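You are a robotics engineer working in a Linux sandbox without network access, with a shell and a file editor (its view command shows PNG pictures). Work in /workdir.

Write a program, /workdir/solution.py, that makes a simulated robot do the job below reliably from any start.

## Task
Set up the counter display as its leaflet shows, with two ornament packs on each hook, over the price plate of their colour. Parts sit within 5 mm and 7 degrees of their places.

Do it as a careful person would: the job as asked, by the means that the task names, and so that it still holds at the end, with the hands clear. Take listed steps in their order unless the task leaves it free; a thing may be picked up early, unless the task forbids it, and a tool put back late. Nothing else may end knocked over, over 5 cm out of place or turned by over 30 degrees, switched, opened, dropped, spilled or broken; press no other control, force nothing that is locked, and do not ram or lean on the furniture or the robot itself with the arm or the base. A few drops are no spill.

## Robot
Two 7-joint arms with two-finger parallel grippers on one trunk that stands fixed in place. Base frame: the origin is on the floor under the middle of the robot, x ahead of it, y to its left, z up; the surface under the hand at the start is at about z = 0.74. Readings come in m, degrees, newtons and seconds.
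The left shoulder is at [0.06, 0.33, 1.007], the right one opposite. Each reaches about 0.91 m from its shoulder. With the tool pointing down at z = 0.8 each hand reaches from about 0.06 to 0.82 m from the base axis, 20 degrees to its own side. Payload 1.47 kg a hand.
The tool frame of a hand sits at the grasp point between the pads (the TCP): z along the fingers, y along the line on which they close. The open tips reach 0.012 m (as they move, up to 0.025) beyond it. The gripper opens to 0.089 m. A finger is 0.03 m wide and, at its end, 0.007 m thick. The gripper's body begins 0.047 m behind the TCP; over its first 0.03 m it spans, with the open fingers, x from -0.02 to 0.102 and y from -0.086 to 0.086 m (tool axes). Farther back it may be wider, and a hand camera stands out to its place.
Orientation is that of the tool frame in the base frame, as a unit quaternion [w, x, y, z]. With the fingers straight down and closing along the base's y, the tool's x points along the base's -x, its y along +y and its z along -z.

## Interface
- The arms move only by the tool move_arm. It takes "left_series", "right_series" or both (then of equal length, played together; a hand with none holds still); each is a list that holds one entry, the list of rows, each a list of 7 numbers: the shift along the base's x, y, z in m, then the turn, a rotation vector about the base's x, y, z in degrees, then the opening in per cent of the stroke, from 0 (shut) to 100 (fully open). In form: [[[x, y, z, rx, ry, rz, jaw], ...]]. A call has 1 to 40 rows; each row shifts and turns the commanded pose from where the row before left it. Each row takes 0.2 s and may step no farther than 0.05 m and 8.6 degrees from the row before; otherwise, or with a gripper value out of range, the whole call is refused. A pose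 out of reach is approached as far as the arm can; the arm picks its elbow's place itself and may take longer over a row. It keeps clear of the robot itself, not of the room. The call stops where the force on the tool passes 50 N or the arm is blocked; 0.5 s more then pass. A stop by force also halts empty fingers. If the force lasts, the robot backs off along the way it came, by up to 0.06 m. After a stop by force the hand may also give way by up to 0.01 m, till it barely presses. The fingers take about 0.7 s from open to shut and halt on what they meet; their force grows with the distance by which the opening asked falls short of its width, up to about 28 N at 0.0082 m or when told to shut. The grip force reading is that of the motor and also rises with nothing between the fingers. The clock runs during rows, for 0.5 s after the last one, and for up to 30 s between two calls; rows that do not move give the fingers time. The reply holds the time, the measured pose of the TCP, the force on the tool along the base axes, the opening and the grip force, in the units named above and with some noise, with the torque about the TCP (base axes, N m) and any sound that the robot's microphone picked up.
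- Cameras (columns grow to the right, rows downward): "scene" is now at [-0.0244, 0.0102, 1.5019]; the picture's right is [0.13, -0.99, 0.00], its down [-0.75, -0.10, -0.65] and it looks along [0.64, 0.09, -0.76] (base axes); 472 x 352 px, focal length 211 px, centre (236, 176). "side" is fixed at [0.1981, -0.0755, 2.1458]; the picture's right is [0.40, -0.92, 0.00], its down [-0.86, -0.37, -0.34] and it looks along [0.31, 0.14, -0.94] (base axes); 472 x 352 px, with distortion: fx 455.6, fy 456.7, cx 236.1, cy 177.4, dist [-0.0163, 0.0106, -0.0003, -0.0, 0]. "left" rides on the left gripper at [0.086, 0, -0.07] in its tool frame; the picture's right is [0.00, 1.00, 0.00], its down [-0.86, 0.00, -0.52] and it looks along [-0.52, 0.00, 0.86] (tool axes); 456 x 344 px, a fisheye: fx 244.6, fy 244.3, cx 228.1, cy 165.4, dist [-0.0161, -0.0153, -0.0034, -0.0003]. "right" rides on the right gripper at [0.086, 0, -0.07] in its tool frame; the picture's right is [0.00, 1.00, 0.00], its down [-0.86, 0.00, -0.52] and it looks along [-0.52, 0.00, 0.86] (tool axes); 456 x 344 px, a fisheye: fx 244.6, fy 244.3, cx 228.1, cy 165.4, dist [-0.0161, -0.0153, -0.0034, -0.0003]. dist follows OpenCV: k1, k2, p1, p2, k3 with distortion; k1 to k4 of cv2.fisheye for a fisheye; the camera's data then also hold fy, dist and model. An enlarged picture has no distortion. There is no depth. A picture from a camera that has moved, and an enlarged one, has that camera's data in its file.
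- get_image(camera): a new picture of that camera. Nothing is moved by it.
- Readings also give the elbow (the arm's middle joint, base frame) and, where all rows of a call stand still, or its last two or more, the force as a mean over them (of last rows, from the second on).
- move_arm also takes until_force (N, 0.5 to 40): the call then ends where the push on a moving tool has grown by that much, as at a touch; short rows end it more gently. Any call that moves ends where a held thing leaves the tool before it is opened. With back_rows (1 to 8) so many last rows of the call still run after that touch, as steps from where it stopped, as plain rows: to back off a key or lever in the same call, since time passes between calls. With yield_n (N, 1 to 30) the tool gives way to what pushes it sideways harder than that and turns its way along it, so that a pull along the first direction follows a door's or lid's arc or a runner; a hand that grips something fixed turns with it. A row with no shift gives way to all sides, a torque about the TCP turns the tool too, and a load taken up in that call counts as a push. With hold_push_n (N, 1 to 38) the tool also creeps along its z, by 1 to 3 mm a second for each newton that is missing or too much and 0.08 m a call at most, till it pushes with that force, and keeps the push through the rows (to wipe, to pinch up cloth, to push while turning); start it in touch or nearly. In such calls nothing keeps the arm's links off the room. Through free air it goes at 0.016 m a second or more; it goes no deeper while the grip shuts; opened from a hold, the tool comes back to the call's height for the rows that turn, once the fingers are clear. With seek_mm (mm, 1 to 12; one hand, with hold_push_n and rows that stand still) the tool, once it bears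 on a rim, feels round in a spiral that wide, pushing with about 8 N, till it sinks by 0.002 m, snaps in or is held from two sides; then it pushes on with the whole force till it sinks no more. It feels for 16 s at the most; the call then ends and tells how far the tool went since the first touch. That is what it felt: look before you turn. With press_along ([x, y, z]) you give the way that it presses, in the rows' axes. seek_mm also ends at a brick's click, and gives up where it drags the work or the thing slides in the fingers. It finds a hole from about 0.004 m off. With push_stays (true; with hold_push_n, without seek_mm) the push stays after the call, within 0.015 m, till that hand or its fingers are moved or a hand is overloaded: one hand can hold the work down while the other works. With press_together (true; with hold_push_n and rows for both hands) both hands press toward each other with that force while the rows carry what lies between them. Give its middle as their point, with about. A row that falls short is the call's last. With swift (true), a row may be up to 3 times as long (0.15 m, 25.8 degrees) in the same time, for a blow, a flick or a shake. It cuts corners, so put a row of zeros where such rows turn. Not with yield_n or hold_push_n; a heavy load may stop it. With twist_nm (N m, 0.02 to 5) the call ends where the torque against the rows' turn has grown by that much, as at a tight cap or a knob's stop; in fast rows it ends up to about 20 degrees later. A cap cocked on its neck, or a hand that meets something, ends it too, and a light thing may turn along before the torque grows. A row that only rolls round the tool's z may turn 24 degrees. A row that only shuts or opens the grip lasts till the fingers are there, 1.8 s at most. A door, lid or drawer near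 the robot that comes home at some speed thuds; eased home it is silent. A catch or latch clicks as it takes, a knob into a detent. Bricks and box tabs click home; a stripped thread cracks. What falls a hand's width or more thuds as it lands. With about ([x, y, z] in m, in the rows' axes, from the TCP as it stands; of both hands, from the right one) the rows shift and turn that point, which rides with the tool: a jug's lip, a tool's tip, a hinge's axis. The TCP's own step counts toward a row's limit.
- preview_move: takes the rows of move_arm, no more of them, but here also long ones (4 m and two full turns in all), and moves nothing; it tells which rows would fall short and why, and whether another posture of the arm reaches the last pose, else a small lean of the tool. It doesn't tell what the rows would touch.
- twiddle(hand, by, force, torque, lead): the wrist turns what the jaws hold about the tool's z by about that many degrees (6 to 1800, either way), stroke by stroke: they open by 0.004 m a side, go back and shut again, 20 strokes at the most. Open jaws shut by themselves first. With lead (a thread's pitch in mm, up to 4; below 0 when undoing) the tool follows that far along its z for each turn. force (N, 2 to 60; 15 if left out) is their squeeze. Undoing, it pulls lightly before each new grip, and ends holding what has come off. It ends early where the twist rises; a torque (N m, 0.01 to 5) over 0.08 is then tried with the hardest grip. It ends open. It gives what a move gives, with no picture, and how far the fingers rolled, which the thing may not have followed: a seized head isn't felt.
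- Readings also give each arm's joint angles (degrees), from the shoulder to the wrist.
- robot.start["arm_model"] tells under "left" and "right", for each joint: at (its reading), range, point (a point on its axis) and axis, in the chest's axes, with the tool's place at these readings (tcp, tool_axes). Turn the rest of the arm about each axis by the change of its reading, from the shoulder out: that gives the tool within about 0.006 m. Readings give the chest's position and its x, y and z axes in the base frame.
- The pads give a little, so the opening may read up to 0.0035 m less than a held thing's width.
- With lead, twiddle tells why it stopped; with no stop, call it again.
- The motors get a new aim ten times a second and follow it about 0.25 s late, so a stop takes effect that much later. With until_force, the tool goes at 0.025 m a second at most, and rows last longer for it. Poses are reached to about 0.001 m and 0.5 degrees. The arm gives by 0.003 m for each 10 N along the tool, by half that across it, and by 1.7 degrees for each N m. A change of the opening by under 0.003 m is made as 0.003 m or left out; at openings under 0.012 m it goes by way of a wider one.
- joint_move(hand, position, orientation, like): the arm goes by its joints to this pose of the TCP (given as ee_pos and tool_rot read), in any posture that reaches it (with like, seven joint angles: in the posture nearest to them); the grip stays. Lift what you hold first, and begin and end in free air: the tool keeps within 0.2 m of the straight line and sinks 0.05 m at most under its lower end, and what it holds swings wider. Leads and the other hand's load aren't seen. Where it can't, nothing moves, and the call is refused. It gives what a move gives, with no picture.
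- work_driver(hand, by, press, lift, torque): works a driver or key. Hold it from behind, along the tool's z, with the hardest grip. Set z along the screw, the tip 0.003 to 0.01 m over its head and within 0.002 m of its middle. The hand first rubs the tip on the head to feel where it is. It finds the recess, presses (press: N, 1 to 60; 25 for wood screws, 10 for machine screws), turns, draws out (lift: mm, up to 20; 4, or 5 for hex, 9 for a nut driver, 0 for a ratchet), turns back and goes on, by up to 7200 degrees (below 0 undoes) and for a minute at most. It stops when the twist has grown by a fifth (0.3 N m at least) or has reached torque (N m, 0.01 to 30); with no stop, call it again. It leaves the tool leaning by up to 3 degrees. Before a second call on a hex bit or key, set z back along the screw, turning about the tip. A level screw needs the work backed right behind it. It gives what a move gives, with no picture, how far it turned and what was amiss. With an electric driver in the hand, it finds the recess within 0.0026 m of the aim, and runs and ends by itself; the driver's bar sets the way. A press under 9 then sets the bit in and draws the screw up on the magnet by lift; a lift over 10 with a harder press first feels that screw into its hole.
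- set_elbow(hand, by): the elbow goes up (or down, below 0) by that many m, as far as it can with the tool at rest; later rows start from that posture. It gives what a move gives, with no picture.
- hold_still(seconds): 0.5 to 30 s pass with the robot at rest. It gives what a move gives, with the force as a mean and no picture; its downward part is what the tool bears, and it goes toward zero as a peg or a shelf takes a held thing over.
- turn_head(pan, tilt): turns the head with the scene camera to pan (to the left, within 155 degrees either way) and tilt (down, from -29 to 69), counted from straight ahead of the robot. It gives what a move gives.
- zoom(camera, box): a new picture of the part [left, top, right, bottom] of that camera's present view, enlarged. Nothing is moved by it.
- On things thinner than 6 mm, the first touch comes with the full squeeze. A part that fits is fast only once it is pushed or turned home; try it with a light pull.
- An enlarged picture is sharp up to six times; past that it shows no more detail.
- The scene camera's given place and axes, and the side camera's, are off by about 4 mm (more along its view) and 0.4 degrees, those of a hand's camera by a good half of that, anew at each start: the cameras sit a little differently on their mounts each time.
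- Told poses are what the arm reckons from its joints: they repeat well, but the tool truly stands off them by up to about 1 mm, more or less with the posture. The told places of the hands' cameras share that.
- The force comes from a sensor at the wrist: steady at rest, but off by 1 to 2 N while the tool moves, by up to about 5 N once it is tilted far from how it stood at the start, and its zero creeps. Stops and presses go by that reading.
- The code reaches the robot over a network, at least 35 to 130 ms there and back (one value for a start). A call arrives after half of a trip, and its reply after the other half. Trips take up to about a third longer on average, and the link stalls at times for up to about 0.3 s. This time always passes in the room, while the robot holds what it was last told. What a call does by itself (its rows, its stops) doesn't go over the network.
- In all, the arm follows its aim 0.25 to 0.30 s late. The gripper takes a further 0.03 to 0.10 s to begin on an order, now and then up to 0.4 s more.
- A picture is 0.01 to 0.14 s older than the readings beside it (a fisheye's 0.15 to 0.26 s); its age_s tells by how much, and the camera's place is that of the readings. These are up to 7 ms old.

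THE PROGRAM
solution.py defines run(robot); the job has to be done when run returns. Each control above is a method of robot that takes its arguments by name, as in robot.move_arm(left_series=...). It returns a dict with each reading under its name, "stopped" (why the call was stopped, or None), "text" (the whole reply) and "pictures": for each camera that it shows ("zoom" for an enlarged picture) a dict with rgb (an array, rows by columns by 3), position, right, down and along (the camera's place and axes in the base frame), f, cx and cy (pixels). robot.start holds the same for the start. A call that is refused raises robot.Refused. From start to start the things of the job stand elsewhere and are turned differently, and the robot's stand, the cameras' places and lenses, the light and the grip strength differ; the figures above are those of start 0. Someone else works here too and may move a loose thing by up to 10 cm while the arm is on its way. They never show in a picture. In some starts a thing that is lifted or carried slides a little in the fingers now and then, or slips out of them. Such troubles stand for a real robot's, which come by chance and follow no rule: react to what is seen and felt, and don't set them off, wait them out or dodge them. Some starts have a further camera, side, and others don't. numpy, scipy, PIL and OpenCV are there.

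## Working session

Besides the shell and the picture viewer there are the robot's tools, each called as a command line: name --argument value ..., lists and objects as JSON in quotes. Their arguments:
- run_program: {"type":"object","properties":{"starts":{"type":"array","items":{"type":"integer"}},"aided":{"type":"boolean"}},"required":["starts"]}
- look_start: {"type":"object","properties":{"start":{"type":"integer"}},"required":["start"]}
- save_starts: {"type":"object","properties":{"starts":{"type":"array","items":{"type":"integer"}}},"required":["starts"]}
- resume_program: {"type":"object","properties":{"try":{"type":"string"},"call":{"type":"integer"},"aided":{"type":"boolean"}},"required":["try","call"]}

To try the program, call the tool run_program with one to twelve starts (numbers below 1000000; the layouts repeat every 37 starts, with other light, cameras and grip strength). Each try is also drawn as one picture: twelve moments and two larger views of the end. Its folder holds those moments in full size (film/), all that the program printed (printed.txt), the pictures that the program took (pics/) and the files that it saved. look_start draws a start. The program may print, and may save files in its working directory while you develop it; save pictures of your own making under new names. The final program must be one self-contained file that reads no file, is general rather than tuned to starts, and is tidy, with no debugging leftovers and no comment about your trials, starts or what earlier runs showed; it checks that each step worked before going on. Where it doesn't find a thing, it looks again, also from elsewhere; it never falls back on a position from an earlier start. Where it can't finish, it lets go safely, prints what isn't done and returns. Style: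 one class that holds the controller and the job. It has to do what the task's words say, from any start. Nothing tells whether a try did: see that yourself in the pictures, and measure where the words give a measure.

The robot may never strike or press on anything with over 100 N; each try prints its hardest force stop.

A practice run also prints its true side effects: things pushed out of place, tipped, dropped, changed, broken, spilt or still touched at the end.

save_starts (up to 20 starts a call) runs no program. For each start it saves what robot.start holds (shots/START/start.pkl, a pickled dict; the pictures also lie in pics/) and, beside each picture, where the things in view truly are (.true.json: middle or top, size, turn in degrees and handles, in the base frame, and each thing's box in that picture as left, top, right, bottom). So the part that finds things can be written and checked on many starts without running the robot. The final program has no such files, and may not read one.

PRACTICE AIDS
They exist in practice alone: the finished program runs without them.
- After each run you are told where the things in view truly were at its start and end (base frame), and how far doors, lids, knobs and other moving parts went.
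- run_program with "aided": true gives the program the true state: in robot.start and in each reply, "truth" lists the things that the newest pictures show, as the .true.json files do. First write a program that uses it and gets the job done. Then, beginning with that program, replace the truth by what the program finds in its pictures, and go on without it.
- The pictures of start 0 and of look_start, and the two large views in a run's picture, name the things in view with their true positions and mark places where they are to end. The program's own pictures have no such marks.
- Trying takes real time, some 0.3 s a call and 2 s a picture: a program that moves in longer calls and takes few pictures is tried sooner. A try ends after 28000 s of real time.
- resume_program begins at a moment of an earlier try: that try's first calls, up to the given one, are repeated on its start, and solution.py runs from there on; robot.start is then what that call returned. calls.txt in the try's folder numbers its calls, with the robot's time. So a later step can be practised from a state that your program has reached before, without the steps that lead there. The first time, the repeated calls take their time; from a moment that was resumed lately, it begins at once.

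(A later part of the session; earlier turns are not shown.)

View /workdir/v/a.png

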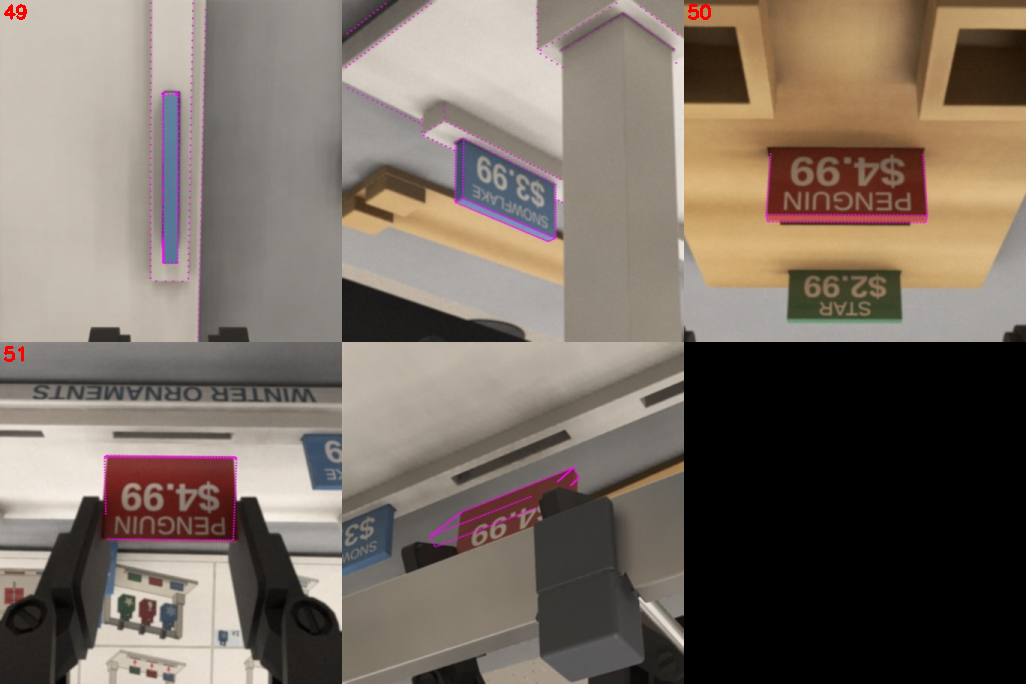

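```bash
cd /workdir/dev; wc -l p1.py p2.py p3.py p4.py dbg.py; cat p1.py
```

```text
   357 p1.py
   544 p2.py
   434 p3.py
   654 p4.py
   177 dbg.py
  2166 total
"""Sets up the counter display as its leaflet shows.

Lengths are in millimetres and angles in degrees, except in the calls to the
robot. Poses are 4 x 4 matrices in the base frame. A part's own frame has its
origin in the middle of its foot, x along its width, y to its back and z up.
"""
from collections import Counter
from itertools import product
from types import SimpleNamespace

import cv2
import numpy as np
from scipy.sparse.csgraph import dijkstra
from scipy.spatial.transform import Rotation


# ------------------------------------------------------------------ geometry

def shift(x=0.0, y=0.0, z=0.0):
    pose = np.zeros(np.broadcast(x, y, z).shape + (4, 4)) + np.eye(4)
    pose[..., 0, 3], pose[..., 1, 3], pose[..., 2, 3] = x, y, z
    return pose


def turn(axis, degrees):
    i, j = {"x": (1, 2), "y": (2, 0), "z": (0, 1)}[axis]
    angle = np.radians(degrees)
    pose = np.zeros(np.shape(angle) + (4, 4)) + np.eye(4)
    pose[..., i, i] = pose[..., j, j] = np.cos(angle)
    pose[..., j, i], pose[..., i, j] = np.sin(angle), -np.sin(angle)
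    return pose


def twist(six):
    """The pose of a shift followed by a rotation vector."""
    pose = shift(*six[:3])
    pose[:3, :3] = Rotation.from_rotvec(six[3:], degrees=True).as_matrix()
    return pose


def difference(start, end):
    """The shift and the rotation vector, in base axes, from one pose to another."""
    rotation = Rotation.from_matrix(end[:3, :3] @ start[:3, :3].T)
    return np.r_[end[:3, 3] - start[:3, 3], rotation.as_rotvec(degrees=True)]


def apply(pose, points):
    return np.asarray(points, float) @ pose[:3, :3].T + pose[:3, 3]


def dot(a, b):
    return (a * b).sum(-1)


def norm(vectors):
    return np.sqrt(dot(vectors, vectors))


def unit(vectors):
    return vectors / (norm(vectors)[..., None] + 1e-12)


def grid(*axes):
    return np.stack(np.meshgrid(*axes, indexing="ij"), -1).reshape(-1, len(axes)).astype(float)


def around(limit, step):
    return np.arange(-int(limit / step), int(limit / step) + 1) * step


inverse = np.linalg.inv
CUBE, UP, SHRINK = grid(*[(0, 1)] * 3) > 0, np.array([0.0, 0, 1]), np.array([[1], [-1]])


# -------------------------------------------------------------------- shapes

def block(x, y, z):
    """A box as its low and high corner; a single number is a width about zero."""
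    return np.sort([(-a / 2, a / 2) if np.isscalar(a) else a for a in (x, y, z)], axis=1).T


def tube(x, y, outer, inner, z):
    walls = [block(outer, (s * inner / 2, s * outer / 2), z) for s in (-1, 1)]
    walls += [block((s * inner / 2, s * outer / 2), inner, z) for s in (-1, 1)]
    return [wall + (x, y, 0) for wall in walls]


def comb(length, gap, y, z):
    """What is left of a strip that has a gap at each of the display's three columns."""
    ends = [-length / 2] + [x + s * gap / 2 for x in COLUMNS.values() for s in (-1, 1)] + [length / 2]
    return [block(ends[i:i + 2], y, z) for i in range(0, 8, 2)]


def corners(boxes):
    boxes = np.asarray(boxes)
    return np.where(CUBE, boxes[:, 1:], boxes[:, :1]).reshape(-1, 3)


def inside(boxes, points):
    return ((points[:, None] > boxes[:, 0]) & (points[:, None] < boxes[:, 1])).all(2).any(1)


def skin(boxes, step):
    """Points on the faces of boxes."""
    faces = []
    for low, high in boxes:
        ticks = [np.linspace(a, b, int((b - a) / step) + 2) for a, b in zip(low, high)]
        faces += [grid(*[t[[0, -1]] if k == axis else t for k, t in enumerate(ticks)]) for axis in range(3)]
    return np.unique(np.vstack(faces), axis=0)


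def thin(points, cell):
    """One of the points from each cube of a size."""
    return points[np.unique(np.floor(points / cell) @ (1, 4096, 4096 ** 2), return_index=True)[1]]


def gaps(boxes, points, moves, limit):
    """The least distance, up to a limit, between points and boxes, for each of some shifts of the boxes."""
    least = np.full(len(moves), float(limit))
    low, high = boxes[:, 0] + moves.min(0) - limit, boxes[:, 1] + moves.max(0) + limit
    points = points[((points > low.min(0)) & (points < high.max(0))).all(1)]
    for box, near in zip(boxes, ((points > low[:, None]) & (points < high[:, None])).all(2)):
        if near.any():
            local = points[near] - moves[:, None]
            least = np.minimum(least, norm(np.maximum(box[0] - local, local - box[1]).clip(0)).min(1))
    return least


def shape(boxes, rod=(), hole=None, step=1.5):
    """A solid with samples of its edges (place, direction, radius, weight) and of its surface."""
    boxes, edges = np.array(boxes, float), []
    for (low, high), axis in product(boxes, range(3)):
        count = max(1, int((high - low)[axis] / step))
        ticks = list(zip(low, high))
        ticks[axis] = low[axis] + (np.arange(count) + 0.5) / count * (high - low)[axis]
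        points, axes = grid(*ticks), np.roll(np.eye(3), -axis, 0)
        filled = sum(inside(boxes, points + 0.05 * (a * axes[1] + b * axes[2])).astype(int)
                     for a, b in product((-1, 1), repeat=2))
        edges += [np.r_[point, axes[0], 0] for point in points[filled == 1]]
    for a, b in zip(np.array(rod), np.array(rod)[1:]):
        points = np.linspace(a, b, int(norm(b - a) / step))
        edges += [np.r_[point, unit(b - a), s * ROD_RADIUS] for point in points for s in (-1, 1)]
    if hole:
        height, radius, depth = hole
        edges += [[radius * np.cos(a), y, height + radius * np.sin(a), -np.sin(a), 0, np.cos(a), 0]
                  for a in np.radians(np.arange(0, 360, 12)) for y in (-depth, depth)]
    edges = np.array(edges)
    heading = abs(edges[:, 3:6]).argmax(1)
    weights = np.bincount(heading)[heading] ** -0.5  # the few short edges tell as much as the long ones
    order = np.argsort(np.random.default_rng(0).exponential(size=len(edges)) / weights)
    edges = np.c_[edges, weights / weights.mean()][order]
    faces = skin(boxes, 4 * step)
    bulk = np.array([*boxes, *(np.sort([a, b], 0) + [[-ROD_RADIUS], [ROD_RADIUS]] for a, b in zip(rod, rod[1:]))])
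    return SimpleNamespace(boxes=boxes, bulk=bulk, edges=edges, faces=faces,
                           cloud=thin(np.vstack([edges[:, :3], faces]), 3),
                           middle=(faces.min(0) + faces.max(0)) / 2, radius=norm(np.ptp(edges[:, :3], axis=0)) / 2)


def marks(form):
    """Those edges of a shape by which it differs from the plain block round it, and that block."""
    bounds = np.array([form.faces.min(0), form.faces.max(0)])
    outer = (abs(form.edges[:, None, :3] - bounds).min(1) < 1.5) & (abs(form.edges[:, 3:6]) < 0.5)
    return SimpleNamespace(boxes=form.boxes, edges=form.edges[outer.sum(1) < 2], plain=shape([bounds]))


TABLE = 740.0
COLUMNS = {"blue": -75.0, "red": 0.0, "green": 75.0}  # as the leaflet shows them, seen from the front
SOCKET, RAIL = (127.5, 40.0), -55.0
FLOOR, SOCKET_TOP, RAIL_TOP = 12.0, 46.0, 19.0
SLOT_FLOOR, NOTCH_FLOOR, CLIP_CEILING = 130.5, 18.0, 16.6
ROD, ROD_RADIUS = [(0, -6.2, 1.5), (0, -66, 1.5), (0, -73, 7.5)], 1.6
HOLE, HOLE_RADIUS = 64.0, 6.6
DEPTHS = {"upright": 34.0, "bar": 19.5, "hook": 20.6, "plate": 7.0}  # how deep each part goes into its seat
ENTERED = {"upright": 30.0, "bar": 14.0, "hook": 13.0, "plate": 4.5}  # so near to home, it is past the mouth
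# How widely to feel for the mouth: along the part's x and y, and about its z.
FUMBLE = {"upright": (0.35, 0.35, 0.2), "bar": (0.4, 0.35, 0.07), "hook": (0.7, 0.4, 0.3), "plate": (0.5, 0.4, 0.15)}
PROBES = 10
PACK_DEPTHS = (29.0, 51.0)
PLACES = ([("upright", side) for side in (-1, 1)] + [("bar", 0)]
          + [(kind, colour) for kind in ("hook", "plate") for colour in COLUMNS]
          + [("pack", (colour, row)) for row in (0, 1) for colour in COLUMNS])
# Where each part meets what bears it, and how far round that to look.
JOINS = {"upright": ([(0, 0, 0)], 22), "bar": ([(-128, 0, 0), (128, 0, 0)], 22), "hook": ([(0, 0, 0)], 24),
         "plate": ([(0, 0, 0)], 28), "pack": ([(0, 0, HOLE)], 70)}
# The height about which each part rocks in its place, and how far it may shift and turn there.
PLAY = {"base": (0, (1, 1, 0.1, 0.02, 0.02, 0.2)), "upright": (17, (0.5, 0.5, 0.2, 0.8, 0.8, 1.5)),
        "bar": (10, (0.8, 1.5, 0.2, 1.5, 0.05, 0.5)), "hook": (CLIP_CEILING, (2, 1.5, 0.8, 4, 2, 3)),
        "plate": (0, (1, 1, 0.5, 5, 1, 1.5)), "pack": (HOLE + HOLE_RADIUS, (2, 3, 2, 4, 4, 8))}
MOUNT_PLAY = ((2, 2, 2.5, 0.25, 0.25, 0.25), (4, 4, 6, 0.4, 0.4, 0.4))  # of a hand's camera, and of the head's
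RACK_FLOOR, REST_FLOOR = 5.0, 4.0
LEAFLET_LEAN, LEAFLET_DEPTH = 30.0, 172.0

SHAPES = {
    "base": shape([block(290, 130, (0, FLOOR))]
                  + tube(-SOCKET[0], SOCKET[1], 29, 20.6, (FLOOR, SOCKET_TOP))
                  + tube(SOCKET[0], SOCKET[1], 29, 20.6, (FLOOR, SOCKET_TOP))
                  + [block(220, (RAIL + s * 2.4, RAIL + s * 6), (FLOOR, RAIL_TOP)) for s in (-1, 1)]
                  + comb(220, 47.1, (RAIL - 2.4, RAIL + 2.4), (FLOOR, RAIL_TOP)), step=2),
    "upright": shape([block(20, 20, (0, SLOT_FLOOR)), block((-10, -5), 6.5, (SLOT_FLOOR, 150))]
                     + [block(20, (s * 3.25, s * 10), (SLOT_FLOOR, 150)) for s in (-1, 1)]),
    "bar": shape([block(265, 6, (0, NOTCH_FLOOR))] + comb(263, 19.2, 6, (NOTCH_FLOOR, 22))),
    "hook": shape([block(16, 12.5, (CLIP_CEILING, 30))]
                  + [block(16, (s * 3.35, s * 6.25), (0, CLIP_CEILING)) for s in (-1, 1)], rod=ROD, step=1),
    "plate": shape([block(46, 4, (0, 30))], step=1),
    "pack": shape([block(44, 18, (0, 50)), block(32, 1.7, (50, 76))], hole=(HOLE, HOLE_RADIUS, 0.86)),
    "rack": shape([block(120, (-140, 25), (0, 13.3))]
                  + tube(-35, 0, 34, 23.2, (13.3, 25)) + tube(35, 0, 34, 23.2, (13.3, 25)), step=2),
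    "rest": shape([block(180, 40, (0, REST_FLOOR))]
                  + [block((a * 70, a * 90), (b * 4.3, b * 20), (REST_FLOOR, 11))
                     for a, b in product((-1, 1), repeat=2)], step=2),
    "leaflet": shape([block(420, (0, 1), (0, 297))], step=3),
}
REVERSIBLE = ("bar", "plate", "pack", "rest")
# The attitudes in which things rest, where upright is not the only one.
ATTITUDES = {"leaflet": [turn("x", -LEAFLET_LEAN)], "upright": turn("x", (0, 90)), "bar": turn("x", (0, 90)),
             "plate": [*turn("x", (0, 90)), turn("y", 90)], "pack": [*turn("x", (0, 90)), turn("y", 90)],
             "hook": [np.eye(4), *turn("x", (4.7, 4.7, -90, -120, 17.5)) @ turn("y", (90, -90, 0, 0, 180))]}
MARKS = {kind: marks(SHAPES[kind]) for kind in ("upright", "bar")}
# The turns about its middle that leave a part's outline much the same.
LOOKALIKES = {"upright": (turn("y", (0, 180))[:, None] @ turn("z", (0, 90, 180, 270))).reshape(-1, 4, 4),
              "bar": turn("y", (0, 180)), "plate": turn("y", (0, 180))}
PRINT = grid(around(11, 0.5), (-2.1, 2.1), np.arange(23, 28, 0.5))  # the name along the top of a price plate
SWAY = ROD[-1] + grid((-4.5, 4.5), (-3, 10), (-6, 0))  # where the play of the display can bring the tip of a hook
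INVENTORY = ([("base", "white", 1), ("rack", "wood", 1), ("rest", "wood", 1)]
             + [("pack", colour, 2) for colour in COLUMNS] + [("upright", "pale", 2)]
             + [("plate", colour, 1) for colour in COLUMNS] + [("hook", "dark", 3), ("bar", None, 1)])
CREDIBLE = 0.55  # the share of its outline that a thing has to show
SURE = dict.fromkeys(("upright", "bar", "plate", "pack"), 0.7)  # more of these, as other things look like them
AREA, CELL = np.array([(150, 1050), (-620, 680)]), 5


# --------------------------------------------------------------------- robot

SIDES, OTHER = {"left": 1, "right": -1}, {"left": "right", "right": "left"}
UPPER_ARM, FOREARM, WRIST = np.array([[52.5, 0, 293], [-77.5, 0, 342.5], [-76, 0, 246.8]])
PARKED = np.array([-53.0, -20, 2, 118, 1, 82, -111])
JOINT_WEIGHTS = (1, 1, 1, 1, 0.6, 0.6, 0.3)
STROKE = 88.8
# Ways to hold each part: the axis on which the fingers close, the width there, where the pads go, and a cost.
GRIPS = {
    "upright": [(axis, 20, (0, 0, z), cost) for axis in (0, 1) for z, cost in ((125, 0), (95, 0.5))],
    "bar": [(axis, width, (x, 0, 11), abs(x) / 40) for axis, width in ((1, 6), (2, 22)) for x in (0, -37, 37, -95, 95)],
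    "hook": [(1, 12.5, (0, 0, 20), 0), (0, 16, (0, 0, 26), 0)],
    "plate": [(0, 46, (0, y, 20), abs(y) / 9) for y in (0, -18, 18)] + [(1, 4, (x, 0, 20), abs(x) / 40) for x in (0, -12, 12)],
    "pack": [(0, 44, (0, 0, 38), 0), (1, 18, (0, 0, 32), 1)],
}
PAD_SHIFTS = grid((0, -5, 5, -10, 10), [0], (0, -3, -6, -9, -12, -16))
STANDOFF, LIFT, HOVER, FREE = 70.0, 30.0, 7.0, 36.0
PICK_SLACK, LEAST_SLACK, PLACE_SLACK = 7.0, 3.0, 4.0
DESCENT = np.outer((15, 0), UP)  # the way down onto the work top
TRIES, TRIES_A_GRIP = 24, 4  # steps that may be spent on one place of the display, and with one grip


def tip_depth(opening):
    """How far the fingertips reach beyond the tool's centre."""
    return np.sqrt(55 ** 2 - (opening / 2 - 9) ** 2) - 29.9


def hand_boxes(opening):
    half, tip = opening / 2, tip_depth(opening)
    finger = [(32, (half, half + 7.5), (tip - 10, tip)),
              (32, (half, half + 14), (tip - 38, tip - 10)),
              (30, (half, half + 19), (tip - 50, tip - 38)),
              (30, (0, half + 27), (tip - 75, tip - 50)),
              (24, (0, 57 + 0.36 * opening), (-80, tip - 62))]
    boxes = [block(x, (s * y[0], s * y[1]), z) for x, y, z in finger for s in (-1, 1)]
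    body = [block(40, 104, (-70, -45)), block(56, 104, (-90, -70)), block(76, 104, (-150, -90)),
            block((-60, -30), 32, (-119, -81)), block(90, 90, (-200, -150))]
    camera = [block((74, 108), 28, (-98, -61)), block((30, 85), 14, (-125, -85))]
    return np.array(boxes + body + camera)


LINK_BOXES = [np.array([block((-65, 115), 180, (-50, 355))]),
              np.array([block((-125, 55), 160, (-55, 130)), block((-125, -30), 150, (130, 390))]),
              np.array([block((-122, 45), 140, (-48, 60))])]
TRUNK = np.array([block((-300, 140), 480, (0, 1000)), block((-300, 70), 200, (1000, 1650))])


def make(kind, colour, pose, place=None):
    """A thing; its trust is the weight of the evidence for the way round that it is taken to be."""
    return SimpleNamespace(kind=kind, colour=colour, shape=SHAPES[kind], pose=pose, place=place, strayed=False, trust=0)


def resting(kind):
    """The poses in which a kind of thing rests over the origin, the usual one first."""
    form = SHAPES[kind]
    return [shift(*-apply(attitude, form.boxes[0].mean(0))[:2], -apply(attitude, corners(form.bulk))[:, 2].min())
            @ attitude for attitude in ATTITUDES.get(kind, [np.eye(4)])]


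def middle_of(thing):
    return apply(thing.pose, thing.shape.middle)


def edges_of(*things):
    """The places and directions of the edge samples of some things, the most telling first."""
    rows = [np.c_[apply(thing.pose, thing.shape.edges[:, :3]), thing.shape.edges[:, 3:6] @ thing.pose[:3, :3].T,
                  np.linspace(0, 1, len(thing.shape.edges))] for thing in things]
    rows = np.vstack(rows)
    return rows[rows[:, 6].argsort(), :6]


def extent_of(*things):
    return np.vstack([apply(thing.pose, corners(thing.shape.bulk)) for thing in things])


class Setback(Exception):
    """A step did not work; the job can go on after another look."""


class DisplayBuilder:
    def __init__(self, robot):
        self.robot, self.reading = robot, robot.start
        self.things, self.clutter = [], np.zeros((0, 3))
        self.last_seen, self.false_leads = {}, []
        self.wary = True  # whether to leave the hooks their room to sway, and the fingers ample slack
        self.shoulders = {hand: 1000 * (np.array(robot.start["arm_model"][hand]["point"][1])
                                        + robot.start["chest position"]) for hand in SIDES}
        self.mounts = {camera: np.eye(4) for camera in ("scene", *SIDES)}
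        self.lenses = {camera: self.picture(camera, robot.start["pictures"][camera]) for camera in self.mounts}
        self.eyes = {hand: inverse(self.tool(hand)) @ self.lenses[hand].pose for hand in SIDES}
        self.limits = np.array(robot.start["arm_model"]["left"]["range"]).T
        self.aims = {hand: self.tool(hand) for hand in SIDES}
        self.jaws = {hand: self.opening(hand) for hand in SIDES}
        self.loads = {hand: None for hand in SIDES}
        self.grip_tables = {kind: self.grip_table(kind) for kind in GRIPS}
        self.chance = np.random.default_rng(0)

    # -------------------------------------------------------------- readings

    def tool(self, hand):
        pose = shift(*1000 * np.array(self.reading[hand + "_ee_pos"]))
        pose[:3, :3] = Rotation.from_quat(np.roll(self.reading[hand + "_tool_rot"], -1)).as_matrix()
        return pose

    def joints(self, hand):
        return np.array(self.reading[hand + "_joint angles"], float)

    def opening(self, hand):
        return 1000 * self.reading[hand + "_opening"]

    def links(self, hand, joints):
        """The frames of the upper arm, the forearm, the wrist and the tool."""
        q, side = np.moveaxis(joints, -1, 0), SIDES[hand]
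        upper = shift(*self.shoulders[hand]) @ turn("z", -side * q[0]) @ turn("y", q[1]) @ turn("z", -side * q[2])
        fore = upper @ shift(*UPPER_ARM) @ turn("y", q[3])
        wrist = fore @ shift(*FOREARM) @ turn("z", -side * q[4]) @ turn("y", q[5])
        return upper, fore, wrist, wrist @ shift(*WRIST) @ turn("z", 180 - side * q[6])

    def arm_solids(self, hand):
        """An arm as (pose, boxes) pairs."""
        frames = (*self.links(hand, self.joints(hand))[:3], self.tool(hand))
        return list(zip(frames, LINK_BOXES + [hand_boxes(self.opening(hand))]))

    def all(self, kind, colour=None):
        return [thing for thing in self.things if thing.kind == kind and colour in (None, thing.colour)]
```

```bash
cd /workdir/dev; cat p3.py
```

```text
    # ------------------------------------------------------ reach and clearance

    def postures(self, hand, tools):
        """For each pose of the tool: the postures that give it, and how awkward they are."""
        rolls = around(165, 5)
        flange = (tools[..., None, :, :] @ turn("z", rolls - 180))[..., :3, :3]
        ray = tools[..., None, :3, 3] - flange @ WRIST - self.shoulders[hand]
        upper, fore = norm(UPPER_ARM), norm(FOREARM)
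        upper_slant, fore_slant = np.arctan2(*UPPER_ARM[::2]), np.arctan2(*FOREARM[::2])
        bend = np.arccos(((dot(ray, ray) - upper ** 2 - fore ** 2) / (2 * upper * fore)).clip(-1, 1))
        elbow = bend + upper_slant - fore_slant
        slant = upper_slant + np.arctan2(fore * np.sin(bend), upper + fore * np.cos(bend))
        ray, pitch_axis = unit(ray), flange[..., 1]
        across = pitch_axis - dot(ray, pitch_axis)[..., None] * ray
        share = -dot(ray, pitch_axis) / (np.tan(elbow - slant) * norm(across) + 1e-9)
        possible, share, across = (bend > 0.3) & (abs(share) < 1), share.clip(-1, 1)[..., None], unit(across)
        joints, costs = [], []
        for branch in (1, -1):
            sag = share * across + branch * np.sqrt(1 - share ** 2) * np.cross(ray, across)
            y, cos, sin = np.cross(ray, sag), np.cos(slant)[..., None], np.sin(slant)[..., None]
            x, z = sin * ray + cos * sag, cos * ray - sin * sag
            sign = np.where(x[..., 2] > 0, -1, 1)
            fore_x = np.cos(elbow)[..., None] * x - np.sin(elbow)[..., None] * z
            fore_z = np.cross(fore_x, y)
            q = np.degrees(np.stack([-np.arctan2(sign * z[..., 1], sign * z[..., 0]),
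                                     sign * np.arccos(z[..., 2].clip(-1, 1)),
                                     -np.arctan2(sign * y[..., 2], -sign * x[..., 2]), elbow,
                                     np.arctan2(dot(fore_x, pitch_axis), dot(y, pitch_axis)),
                                     np.arctan2(-dot(fore_z, flange[..., 0]), dot(fore_z, flange[..., 2])),
                                     np.radians(rolls) + 0 * elbow], -1))
            q[..., ::2] *= SIDES[hand]
            swivel = np.degrees(np.arctan2(y[..., 2], -sag[..., 2]))
            spare = np.minimum(q - self.limits[0], self.limits[1] - q)
            cost = ((swivel / 50) ** 2 + (q[..., 4] / 120) ** 2 + ((1 - spare / 30).clip(0) ** 2).sum(-1)
                    + ((70 - q[..., 3]).clip(0) / 25) ** 2 + 2 * np.exp(-(q[..., 5].clip(0) / 25) ** 2)
                    + ((q[..., [3, 5]] - 135).clip(0) ** 2).sum(-1) / 200)
            joints.append(q)
            costs.append(np.where(possible & (spare.min(-1) > 8) & (abs(swivel) < 80), cost, np.inf))
        return np.concatenate(joints, -2), np.concatenate(costs, -1)

    def easiest(self, hand, paths):
        """For each short path of the tool: the postures along it, and how awkward they are."""
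        joints, costs = self.postures(hand, paths)
        costs = costs.mean(1)
        return joints[np.arange(len(paths)), :, costs.argmin(1)], costs.min(1)

    def stations(self, hand, tool, offset):
        """The postures with the tool at a pose, at an offset from it and drawn back; None if they are out of reach."""
        joints, cost = self.easiest(hand, np.array([[tool, shift(*offset) @ tool, tool @ shift(z=-STANDOFF)]]))
        return joints[0] if np.isfinite(cost[0]) else None

    def akin(self, hand, tool, like):
        """The posture for a pose of the tool that is most like another one; None if there is none."""
        joints, costs = self.postures(hand, tool)
        change = joints - like
        change[:, 0], change[:, 2] = change[:, 0] + change[:, 2], 0.2 * (change[:, 0] - change[:, 2])
        costs = norm(change) + 5 * costs
        return joints[costs.argmin()] if np.isfinite(costs.min()) and norm(change[costs.argmin()]) < 90 else None

    @staticmethod
    def nearer_first(thing):
        return sorted(SIDES, key=lambda hand: -SIDES[hand] * middle_of(thing)[1])

    def obstacles(self, but=()):
        """Points on everything that stands on the work top."""
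        things = [thing for thing in self.things if not any(thing is other for other in but)]
        sway = [apply(thing.pose, SWAY) for thing in things if thing.kind == "hook" and thing.place and self.wary]
        return np.vstack([apply(thing.pose, thing.shape.cloud) for thing in things] + sway + [self.clutter])

    def surroundings(self, hand, cell=8):
        """Points on all that an arm has to keep clear of; nothing can be where it is now."""
        other = [apply(pose, skin(boxes, 30)) for pose, boxes in self.arm_solids(OTHER[hand])]
        groups = [(thin(self.obstacles([self.loads[hand]]), cell), 0.5),
                  (np.vstack([skin(TRUNK + 25 * SHRINK, 50), *other]), FREE)]
        for pose, boxes in self.arm_solids(hand)[1:]:
            groups = [(points[~inside(boxes - margin * SHRINK, apply(inverse(pose), points))], margin)
                      for points, margin in groups]
        return np.vstack([points for points, _ in groups])

    def room(self, solids, points, limit):
        """The least distance, up to a limit, of solids from some points, the work top and the wall."""
        for pose, boxes in solids:
            tips = apply(pose, corners(boxes))
            limit = min(limit, tips[:, 2].min() - TABLE, self.before_wall(tips).min())
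            if limit <= 0:
                return 0.0
            limit = gaps(boxes, (points - pose[:3, 3]) @ pose[:3, :3], np.zeros((1, 3)), limit)[0]
        return limit

    def hand_solids(self, hand, tool):
        """A hand and what it holds, with the tool at a pose."""
        load = self.loads[hand]
        return [(tool, hand_boxes(self.opening(hand)))] + ([(tool @ load.grip, load.shape.bulk)] if load else [])

    def arm_room(self, hand, joints, points, limit):
        _, fore, wrist, tool = self.links(hand, joints)
        return self.room(self.hand_solids(hand, tool) + list(zip((fore, wrist), LINK_BOXES[1:])), points, limit)

    # ------------------------------------------------------------------ routes

    def way_out(self, hand, tool, joints):
        """A pose in free air, with its posture, that the tool gets to in a roomy straight line from a tight place."""
        points = self.surroundings(hand, 3)
        start = self.arm_room(hand, joints, points, FREE)
        best = 30 / (start + 1), tool, joints
        inward = unit((self.shoulders[hand] - tool[:3, 3]) * (1, 1, 0))
        ways = [UP - tool[:3, 2], -tool[:3, 2], UP, UP + inward, UP + 3 * inward, -tool[:3, 1], tool[:3, 1]]
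        for way in unit(np.array(ways)) if start < FREE else ():
            posture, risk, dread = joints, 0, self.chance.uniform(1, 1.5)
            for length in np.arange(8, 200, 8):
                pose = shift(*length * way) @ tool
                posture = self.akin(hand, pose, posture)
                room = -1 if posture is None else self.arm_room(hand, posture, points, FREE)
                if room < min(start - 0.5, 4) or room <= 0 and length > 25:
                    break
                risk += dread / (room + 1) ** 2
                best = min(best, (risk + 30 / (room + 1), pose, posture), key=lambda entry: entry[0])
                if risk + 30 / (FREE + 1) >= best[0]:
                    break
        return best[1:]

    def route(self, hand, goal):
        """The postures to pass through on the way to another."""
        ends, points = [self.joints(hand), goal], self.surroundings(hand)
        room, nodes = min(self.arm_room(hand, joints, points, FREE) for joints in ends), list(ends)

        def detours(path, count, rise, spread):
            for share in self.chance.uniform(-0.3, len(path) - 0.7, count):
                joints = np.array([np.interp(share, range(len(path)), angles) for angles in np.transpose(path)])
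                joints = self.akin(hand, shift(*self.chance.normal(rise * UP, spread)) @ self.links(hand, joints)[3], joints)
                if joints is not None and self.arm_room(hand, joints, points, FREE) > needed:
                    yield joints

        for count, needed in ((0, 0.75 * room), (40, 0.75 * room), (60, 0.55 * room), (80, 0.3 * room)):
            nodes += detours(ends, count, 110, 65)
            path = self.shortest(hand, nodes, points, needed)
            if path:
                for _ in range(3 if self.loads[hand] else 0):
                    path = self.shortest(hand, [*ends, *path[1:-1], *detours(path, 20, -20, 45)], points, needed)
                return path
        raise Setback(f"there is no free way for the {hand} arm")

    def hazard(self, hand, postures):
        """What it would cost if a load fell in some postures: from high up, off the work top or on other things."""
        spots = self.links(hand, postures)[3][:, :3, 3]
        others = np.vstack([thin(self.clutter * (1, 1, 0), 20), (0, 0, 0)])
        nearest = norm(spots[:, None] * (1, 1, 0) - others).min(1)
        return ((spots[:, 2] - TABLE) / 80 + 4 * ~self.over_top(spots, 70) + 4 * (nearest < 90)).sum()

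    def shortest(self, hand, nodes, points, needed):
        """The shortest roomy way from the first of some postures to the second; for a load, also the safest."""
        spans, checked = norm((np.array(nodes)[:, None] - nodes) * JOINT_WEIGHTS) + 20, set()
        lengths = spans.copy()
        while True:
            distances, previous = dijkstra(lengths, indices=1, return_predecessors=True)
            if distances[0] > 1e5:
                return None
            path = [0]
            while path[-1] != 1:
                path.append(previous[path[-1]])
            unchecked = set(zip(path, path[1:])) - checked
            if not unchecked:
                return [nodes[k] for k in path]
            for a, b in unchecked:
                between = np.linspace(nodes[a], nodes[b], int(spans[a, b] / 3))[1:]
                if self.loads[hand] and lengths[a, b] == spans[a, b]:
                    lengths[a, b] = lengths[b, a] = spans[a, b] + self.hazard(hand, between)
                elif all(self.arm_room(hand, joints, points, needed + 1) > needed
                         for joints in self.chance.permutation(between)):
                    checked |= {(a, b), (b, a)}
                else:
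                    lengths[a, b] = lengths[b, a] = 1e6
                    break

    def insight(self, edges, eyes, solids):
        """For each eye: how firmly the edges that it sees pin down a shift, as a matrix."""
        edges = edges[:48]
        rays = edges[:, :3] - eyes[:, None]
        hidden = self.hidden(np.tile(edges[:, :3], (len(eyes), 1)), np.repeat(eyes, len(edges), 0), solids)
        normals = np.cross(unit(rays), edges[:, 3:]) * ~hidden.reshape(*rays.shape[:2], 1)
        return normals.transpose(0, 2, 1) @ normals / len(edges)

    def vantage(self, hand, groups, others=(), distances=(220, 290, 370), lowest=15):
        """A pose and posture from which a hand sees of some groups of edges what some other eyes do not."""
        middle = np.mean([group[:, :3].mean(0) for group in groups], 0)
        azimuth, elevation, distance = grid(np.arange(0, 360, 15), np.arange(lowest, 85, 13), distances).T
        views = shift(*middle) @ turn("z", azimuth) @ turn("y", 90 + elevation) @ shift(z=-distance)
        near = (norm(views[:, :3, 3] - self.shoulders[hand]) < 800) & (self.before_wall(views[:, :3, 3]) > 120)
        views, costs = views[near], distance[near] / 150 + 0.5 * self.chance.random(near.sum())
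        solids = [(thing.pose, thing.shape.boxes) for thing in self.things] + self.arm_solids(OTHER[hand])[:3]
        solids.append((self.tool(OTHER[hand]), hand_boxes(self.opening(OTHER[hand]))[:-2]))
        for group in groups:
            known = 0.004 * np.eye(3) + (self.insight(group, np.array(others), solids).sum(0) if len(others) else 0)
            fresh = self.insight(group, views[:, :3, 3], solids)
            costs += (3 * np.log(np.trace(inverse(known + fresh), axis1=1, axis2=2))
                      - np.log(np.trace(fresh, axis1=1, axis2=2) + 0.02)) / len(groups) ** 0.5
        for eye in others:
            costs += 2 * (views[:, :3, 2] @ unit(middle - eye)) ** 2
        holds = turn("z", np.arange(0, 360, 60)) @ turn("y", 15) @ shift(*-self.eyes[hand][:3, 3])
        points, best = self.surroundings(hand), (np.inf, None, None)
        for batch in np.array_split(costs.argsort(), 12):
            if not len(batch) or costs[batch[0]] + 1 > best[0]:
                break
            tools = (views[batch, None] @ holds).reshape(-1, 4, 4)
            joints, effort = self.easiest(hand, tools[:, None])
            total = np.repeat(costs[batch], len(holds)) + 0.5 * effort + norm(joints[:, 0] - self.joints(hand)) / 400
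            for k in total.argsort():
                if total[k] < best[0] and self.arm_room(hand, joints[k, 0], points, 55) > 54:
                    best = total[k], tools[k], joints[k, 0]
        return best[1:]

    # ------------------------------------------------------------------- grips

    @staticmethod
    def grip_table(kind):
        """The tool's poses in a part's frame, the widths held, and the cost of each with each shift of the pads."""
        frames, widths, costs = [], [], []
        pad = grid(np.arange(-14.5, 15), [0], np.arange(-16.5, 12))
        for (axis, width, spot, cost), tilt in product(GRIPS[kind], np.arange(0, 360, 15)):
            frame = shift(*spot) @ (turn("z", 90), np.eye(4), turn("x", 90))[axis] @ turn("y", tilt)
            row = []
            for move in PAD_SHIFTS:
                sides = [inside(SHAPES[kind].boxes, apply(frame, pad + move + (0, s * (width / 2 - 0.3), 0)))
                         for s in (-1, 1)]
                touch = pad[sides[0] | sides[1]]
                firm = min(map(np.sum, sides)) >= (4 if kind == "plate" else 40)
                row.append(cost + 40 / (1 + touch.var(0).sum()) + norm(touch.mean(0) / 12) ** 2 if firm else np.inf)
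            for flip in (0, 180):
                frames.append(frame @ shift(z=12 - tip_depth(width)) @ turn("z", flip))
                widths.append(width)
                costs.append(np.array(row)[[((PAD_SHIFTS == move * (-1 if flip else 1, 1, 1)).all(1)).argmax()
                                            for move in PAD_SHIFTS]])
        return SimpleNamespace(frames=np.array(frames), widths=np.array(widths), costs=np.array(costs))

    def options(self, thing, pose, path, slack, wanted=None, table=None):
        """For each hand, grip and shift: the cost of holding a thing at a pose and along a path that leads there."""
        table = table or self.grip_tables[thing.kind]
        tools = pose @ table.frames
        costs = np.full((len(SIDES), *table.costs.shape), np.inf)
        wanted = np.isfinite(table.costs if wanted is None else wanted) & np.isinf(costs) & (tools[:, 2, 2:3] < 0.1)
        rows = np.flatnonzero(wanted.any((0, 2)))
        if not len(rows):
            return costs
        paths = np.stack([tools[rows], shift(*path[0]) @ tools[rows], tools[rows] @ shift(z=-STANDOFF)], 1)
        points = self.obstacles([thing])
        rough = np.vstack([thin(points, 16), skin(TRUNK, 50)])
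        points = points[norm(points - pose[:3, 3]) < 380]
        points = np.vstack([points[norm(points - pose[:3, 3]) < thing.shape.radius + 110], thin(points, 10)])
        own = apply(pose, thing.shape.cloud)
        reach = np.full(costs.shape[:2], np.inf)
        for h, hand in enumerate(SIDES):
            for row, joints, cost in zip(rows, *self.easiest(hand, paths)):
                if np.isfinite(cost) and wanted[h, row].any():
                    frames = self.links(hand, joints[0])[1:3]
                    room = self.room(list(zip(frames, LINK_BOXES[1:])), rough, 40)
                    reach[h, row] = cost + 10 / room if room > 10 else np.inf
        for row in np.flatnonzero(np.isfinite(reach).any(0)):
            tool, width = tools[row], table.widths[row]
            shut, spread = hand_boxes(width), hand_boxes(width + 2 * slack)
            spread[:, 0, 2] -= STANDOFF
            tips = apply(tool, corners(np.vstack([shut, spread])))
            room = np.minimum(tips[:, 2].min() - TABLE + PAD_SHIFTS @ tool[2, :3], self.before_wall(tips).min() - 10)
            local = apply(inverse(tool), points)
            tests = [(spread, apply(inverse(tool), own), 2), (spread, local, 10)]
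            for boxes, cloud, limit in tests + [(shut, local - step @ tool[:3, :3], 10) for step in path]:
                live = np.flatnonzero((room > 0.8) & wanted[:, row].any(0))
                if len(live):
                    room[live] = np.minimum(room[live], 10 / limit * gaps(boxes, cloud, PAD_SHIFTS[live], limit))
            tight = np.where((room > 0.8) & wanted[:, row], 4 / room.clip(0.8, 10), np.inf)
            costs[:, row] = reach[:, row, None] + tight + table.costs[row] / 2 + 0.4 * (1 + tool[2, 2])
        return costs

    def slack(self):
        """How far the fingers open beyond each side of a part that they are to take."""
        return PICK_SLACK if self.wary else LEAST_SLACK

    def takings(self, thing, pose=None):
        """The ways to have a thing in a hand: as it is held now, or picked up from a pose."""
        if pose is None and any(thing is load for load in self.loads.values()):
            costs = np.full((len(SIDES), 1, len(PAD_SHIFTS)), np.inf)
            costs[[thing is self.loads[hand] for hand in SIDES], 0, 0] = 0
            table = SimpleNamespace(frames=inverse(thing.grip)[None], widths=[thing.width],
                                    costs=np.zeros(costs.shape[1:]))
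        else:
            table, pose = self.grip_tables[thing.kind], thing.pose if pose is None else pose
            costs = self.options(thing, pose, np.outer((LIFT, LIFT / 2, 0), UP), self.slack())
        return SimpleNamespace(thing=thing, pose=pose, table=table, costs=costs)

    def plan(self, takings, pose, path):
        """The cheapest way to take a thing and bring it to a pose, or to one that looks the same."""
        thing, table, picks = takings.thing, takings.table, takings.costs
        targets = self.variants(thing.kind, pose)
        costs = np.array([picks + self.options(thing, target, path, PLACE_SLACK, picks, table) for target in targets])
        for t, h, row, k in zip(*np.unravel_index(costs.argsort(None)[:np.isfinite(costs).sum()], costs.shape)):
            hand, frame = list(SIDES)[h], table.frames[row] @ shift(*PAD_SHIFTS[k])
            if all(end is None or self.stations(hand, end @ frame, offset) is not None
                   for end, offset in ((takings.pose, LIFT * UP), (targets[t], path[0]))):
                return SimpleNamespace(cost=costs[t, h, row, k], thing=thing, hand=hand, frame=frame,
                                       width=table.widths[row], variant=t, target=targets[t])
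        return SimpleNamespace(cost=np.inf)

    # ------------------------------------------------------------------ places

    def holder(self, kind, key):
        """The thing that has been put in a place of the display, if any."""
        return next((thing for thing in self.all(kind) if thing.place == key), None)

    def seat(self, kind, key):
        """A place of the display: the pose of its part, the offsets of the way there, and what bears the part."""
        base = self.all("base")[0]
        if kind == "upright":
            pose, bearers = base.pose @ shift(key * SOCKET[0], SOCKET[1], FLOOR) @ turn("z", 90 + 90 * key), [base]
        elif kind == "plate":
            pose, bearers = base.pose @ shift(COLUMNS[key], RAIL, FLOOR), [base]
        elif kind == "bar":
            bearers = [self.holder("upright", side) for side in (-1, 1)]
            left, right = (apply(upright.pose, (0, 0, SLOT_FLOOR)) for upright in bearers)
            pose = shift(*(left + right) / 2) @ turn("z", np.degrees(np.arctan2(*(right - left)[1::-1])))
        elif kind == "hook":
            bearers = [self.holder("bar", 0)]
            facing = turn("z", 0 if bearers[0].pose[:3, 0] @ base.pose[:3, 0] > 0 else 180)
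            notch = bearers[0].pose @ facing @ shift(COLUMNS[key], 0, NOTCH_FLOOR)
            pose = notch @ turn("x", -np.degrees(notch[2, 1]) / 2) @ shift(z=-CLIP_CEILING)  # a leaning bar gives way
        else:
            bearers = [self.holder("hook", key[0])]
            (_, knee, tip), depth = np.array(ROD), PACK_DEPTHS[key[1]]
            rod = apply(bearers[0].pose, [tip - (0, 14, 0), tip - (0, 0, 1.5), knee + UP, (0, -depth, knee[2])])
            pose = shift(*rod[-1] - (HOLE + HOLE_RADIUS - ROD_RADIUS) * UP)
            pose[:3, :3] = base.pose[:3, :3]
            return pose, np.vstack([rod - pose[:3, 3] - HOLE * UP, 0.4 * UP]), bearers
        return pose, np.outer((DEPTHS[kind] + HOVER, DEPTHS[kind] / 2, 0), UP), bearers

    @staticmethod
    def variants(kind, pose):
        return [pose, pose @ turn("z", 180)] if kind in REVERSIBLE else [pose]

    def free_poses(self, thing, near=(470, 0)):
        """Poses in which a thing could be put on the bare work top: upright ones first, roomy and near a spot."""
        points = thin(self.obstacles([thing]), 10)
        spots = thin(self.bare, 25)
        spots = spots[self.over_top(spots, 45)]
        room = norm(spots[:, None, :2] - points[:, :2]).min(1)
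        spots = spots[np.argsort(norm(spots[:, :2] - near) / 5 - room.clip(0, 90))]
        for number, attitude in enumerate(resting(thing.kind)):
            turns = turn("z", np.arange(0, 180 if thing.kind in REVERSIBLE and not number else 360, 45)) @ attitude
            chosen = np.full((1, 3), np.inf)
            for spot in spots:
                if len(chosen) < (5 if number else 8) and norm(chosen - spot).min() > 70:
                    poses = [pose for pose in shift(*spot) @ turns
                             if self.over_top(apply(pose, corners(thing.shape.bulk)), 20).all()
                             and self.room([(shift(z=20) @ pose, thing.shape.bulk)], points + 20 * UP, 19) > 18]
                    chosen = np.vstack([chosen, spot]) if poses else chosen
                    yield from poses

    def plan_stopover(self, takings, pose, path):
        """The best way to put a thing down where it can be taken on to a pose, at once or by further stopovers."""
        thing, best = takings.thing, SimpleNamespace(cost=np.inf)
        onward = np.min([self.options(thing, target, path, PLACE_SLACK)
                         for target in self.variants(thing.kind, pose)], 0)
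        for number, stop in enumerate(self.free_poses(thing) if np.isfinite(onward).any() else ()):
            if best.cost < 7 + number / 3:
                break
            costs = self.takings(thing, stop).costs
            remainder = (costs + onward).min()
            if np.isfinite(remainder):
                onward = np.minimum(onward, costs + remainder + 3)
                plan = self.plan(takings, stop, DESCENT)
                plan.cost += remainder
                best = min(best, plan, key=lambda option: option.cost)
        return best

    def resting_place(self, hand):
        """A pose on its own side of the work top to which a hand can bring its load; else the one that it has."""
        load = self.loads[hand]
        plans = (self.plan(self.takings(load), pose, DESCENT) for pose in self.free_poses(load, (480, 250 * SIDES[hand])))
        return next((plan.target for plan in plans if np.isfinite(plan.cost)), load.pose)

    def escapes(self, thing):
        """Shifts that slide a hemmed-in thing to where it can be picked up, the best first."""
        points, middle, found = self.obstacles([thing]), middle_of(thing), []
        points = apply(inverse(thing.pose), points[points[:, 2] > extent_of(thing)[:, 2].min() + 2.5])
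        for way in turn("z", np.arange(0, 360, 22.5))[:, :3, 0]:
            moves = np.outer(np.arange(10, 190, 10), way)
            free = (gaps(thing.shape.bulk, points, moves @ thing.pose[:3, :3], 3) > 2) & self.over_top(middle + moves, 45)
            for move in moves[free.cumprod() > 0][2::3]:
                rise = np.diff(self.support(thing.kind, np.array([middle, middle + move]), False))
                cost = self.takings(thing, shift(*move + rise * UP) @ thing.pose).costs.min()
                if np.isfinite(cost):
                    found.append((cost + norm(move) / 20, move))
                    break
        return [move for _, move in sorted(found, key=lambda entry: entry[0])]

    def plan_drag(self, thing):
        """A way to draw a hemmed-in thing out with a fingertip on it, if there is one."""
        azimuth, tilt, roll = grid(np.arange(0, 360, 15), (0, 20, 35, 50, 60, 70, 78), np.arange(0, 360, 90)).T
        tools = turn("z", azimuth) @ turn("y", 180 + tilt) @ turn("z", roll)
        tips = np.c_[-np.sign(tools[:, 2, :2].round(3)) * (16, 7.5), np.full(len(tools), tip_depth(0))]
        body = apply(thing.pose, corners(thing.shape.boxes[:1]))
        tools = shift(*body.mean(0)[:2], body[:, 2].max()) @ tools @ shift(*-tips.T)
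        points = np.vstack([thin(self.obstacles([thing]), 5), skin(TRUNK, 50)])
        for move, hand in product(self.escapes(thing), self.nearer_first(thing)):
            paths = shift(*np.linspace(0, move, 7).T) @ tools[:, None]
            paths = np.concatenate([paths[:, [0, -1]] @ shift(z=-STANDOFF), paths], 1)
            joints, costs = self.easiest(hand, paths)
            for k in np.argsort(costs + tilt / 20)[:np.isfinite(costs).sum()]:
                if all(self.room([(frames[3], hand_boxes(0)), *zip(frames[1:3], LINK_BOXES[1:])], points, 4) > 3
                       for frames in zip(*self.links(hand, joints[k]))):
                    return SimpleNamespace(thing=thing, hand=hand, tool=tools[k], joints=joints[k, 0], move=move)

    @staticmethod
    def colour_for(kind, key):
        return {"plate": key, "pack": np.ravel(key)[0], "upright": "pale", "hook": "dark"}.get(kind)

    def loose(self, kind, key):
        """The parts that could go to a place."""
        return [thing for thing in self.all(kind, self.colour_for(kind, key)) if thing.place is None]

    def plan_ahead(self):
        """A stopover for a part that the growing display would put out of reach, if there is such a part."""
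        real = list(self.things)
        now = {id(thing): self.takings(thing) for thing in real if thing.kind in GRIPS and thing.place is None}
        try:
            for kind, key in PLACES:
                if not self.holder(kind, key):
                    pose, path, _ = self.seat(kind, key)
                    for part in self.loose(kind, key):
                        if self.takings(part).costs.min() > max(5, now[id(part)].costs.min() + 1):
                            plan = self.plan_stopover(now[id(part)], pose, path)
                            if np.isfinite(plan.cost):
                                return plan
                    self.things.append(make(kind, None, pose, key))
        finally:
            self.things = real
```

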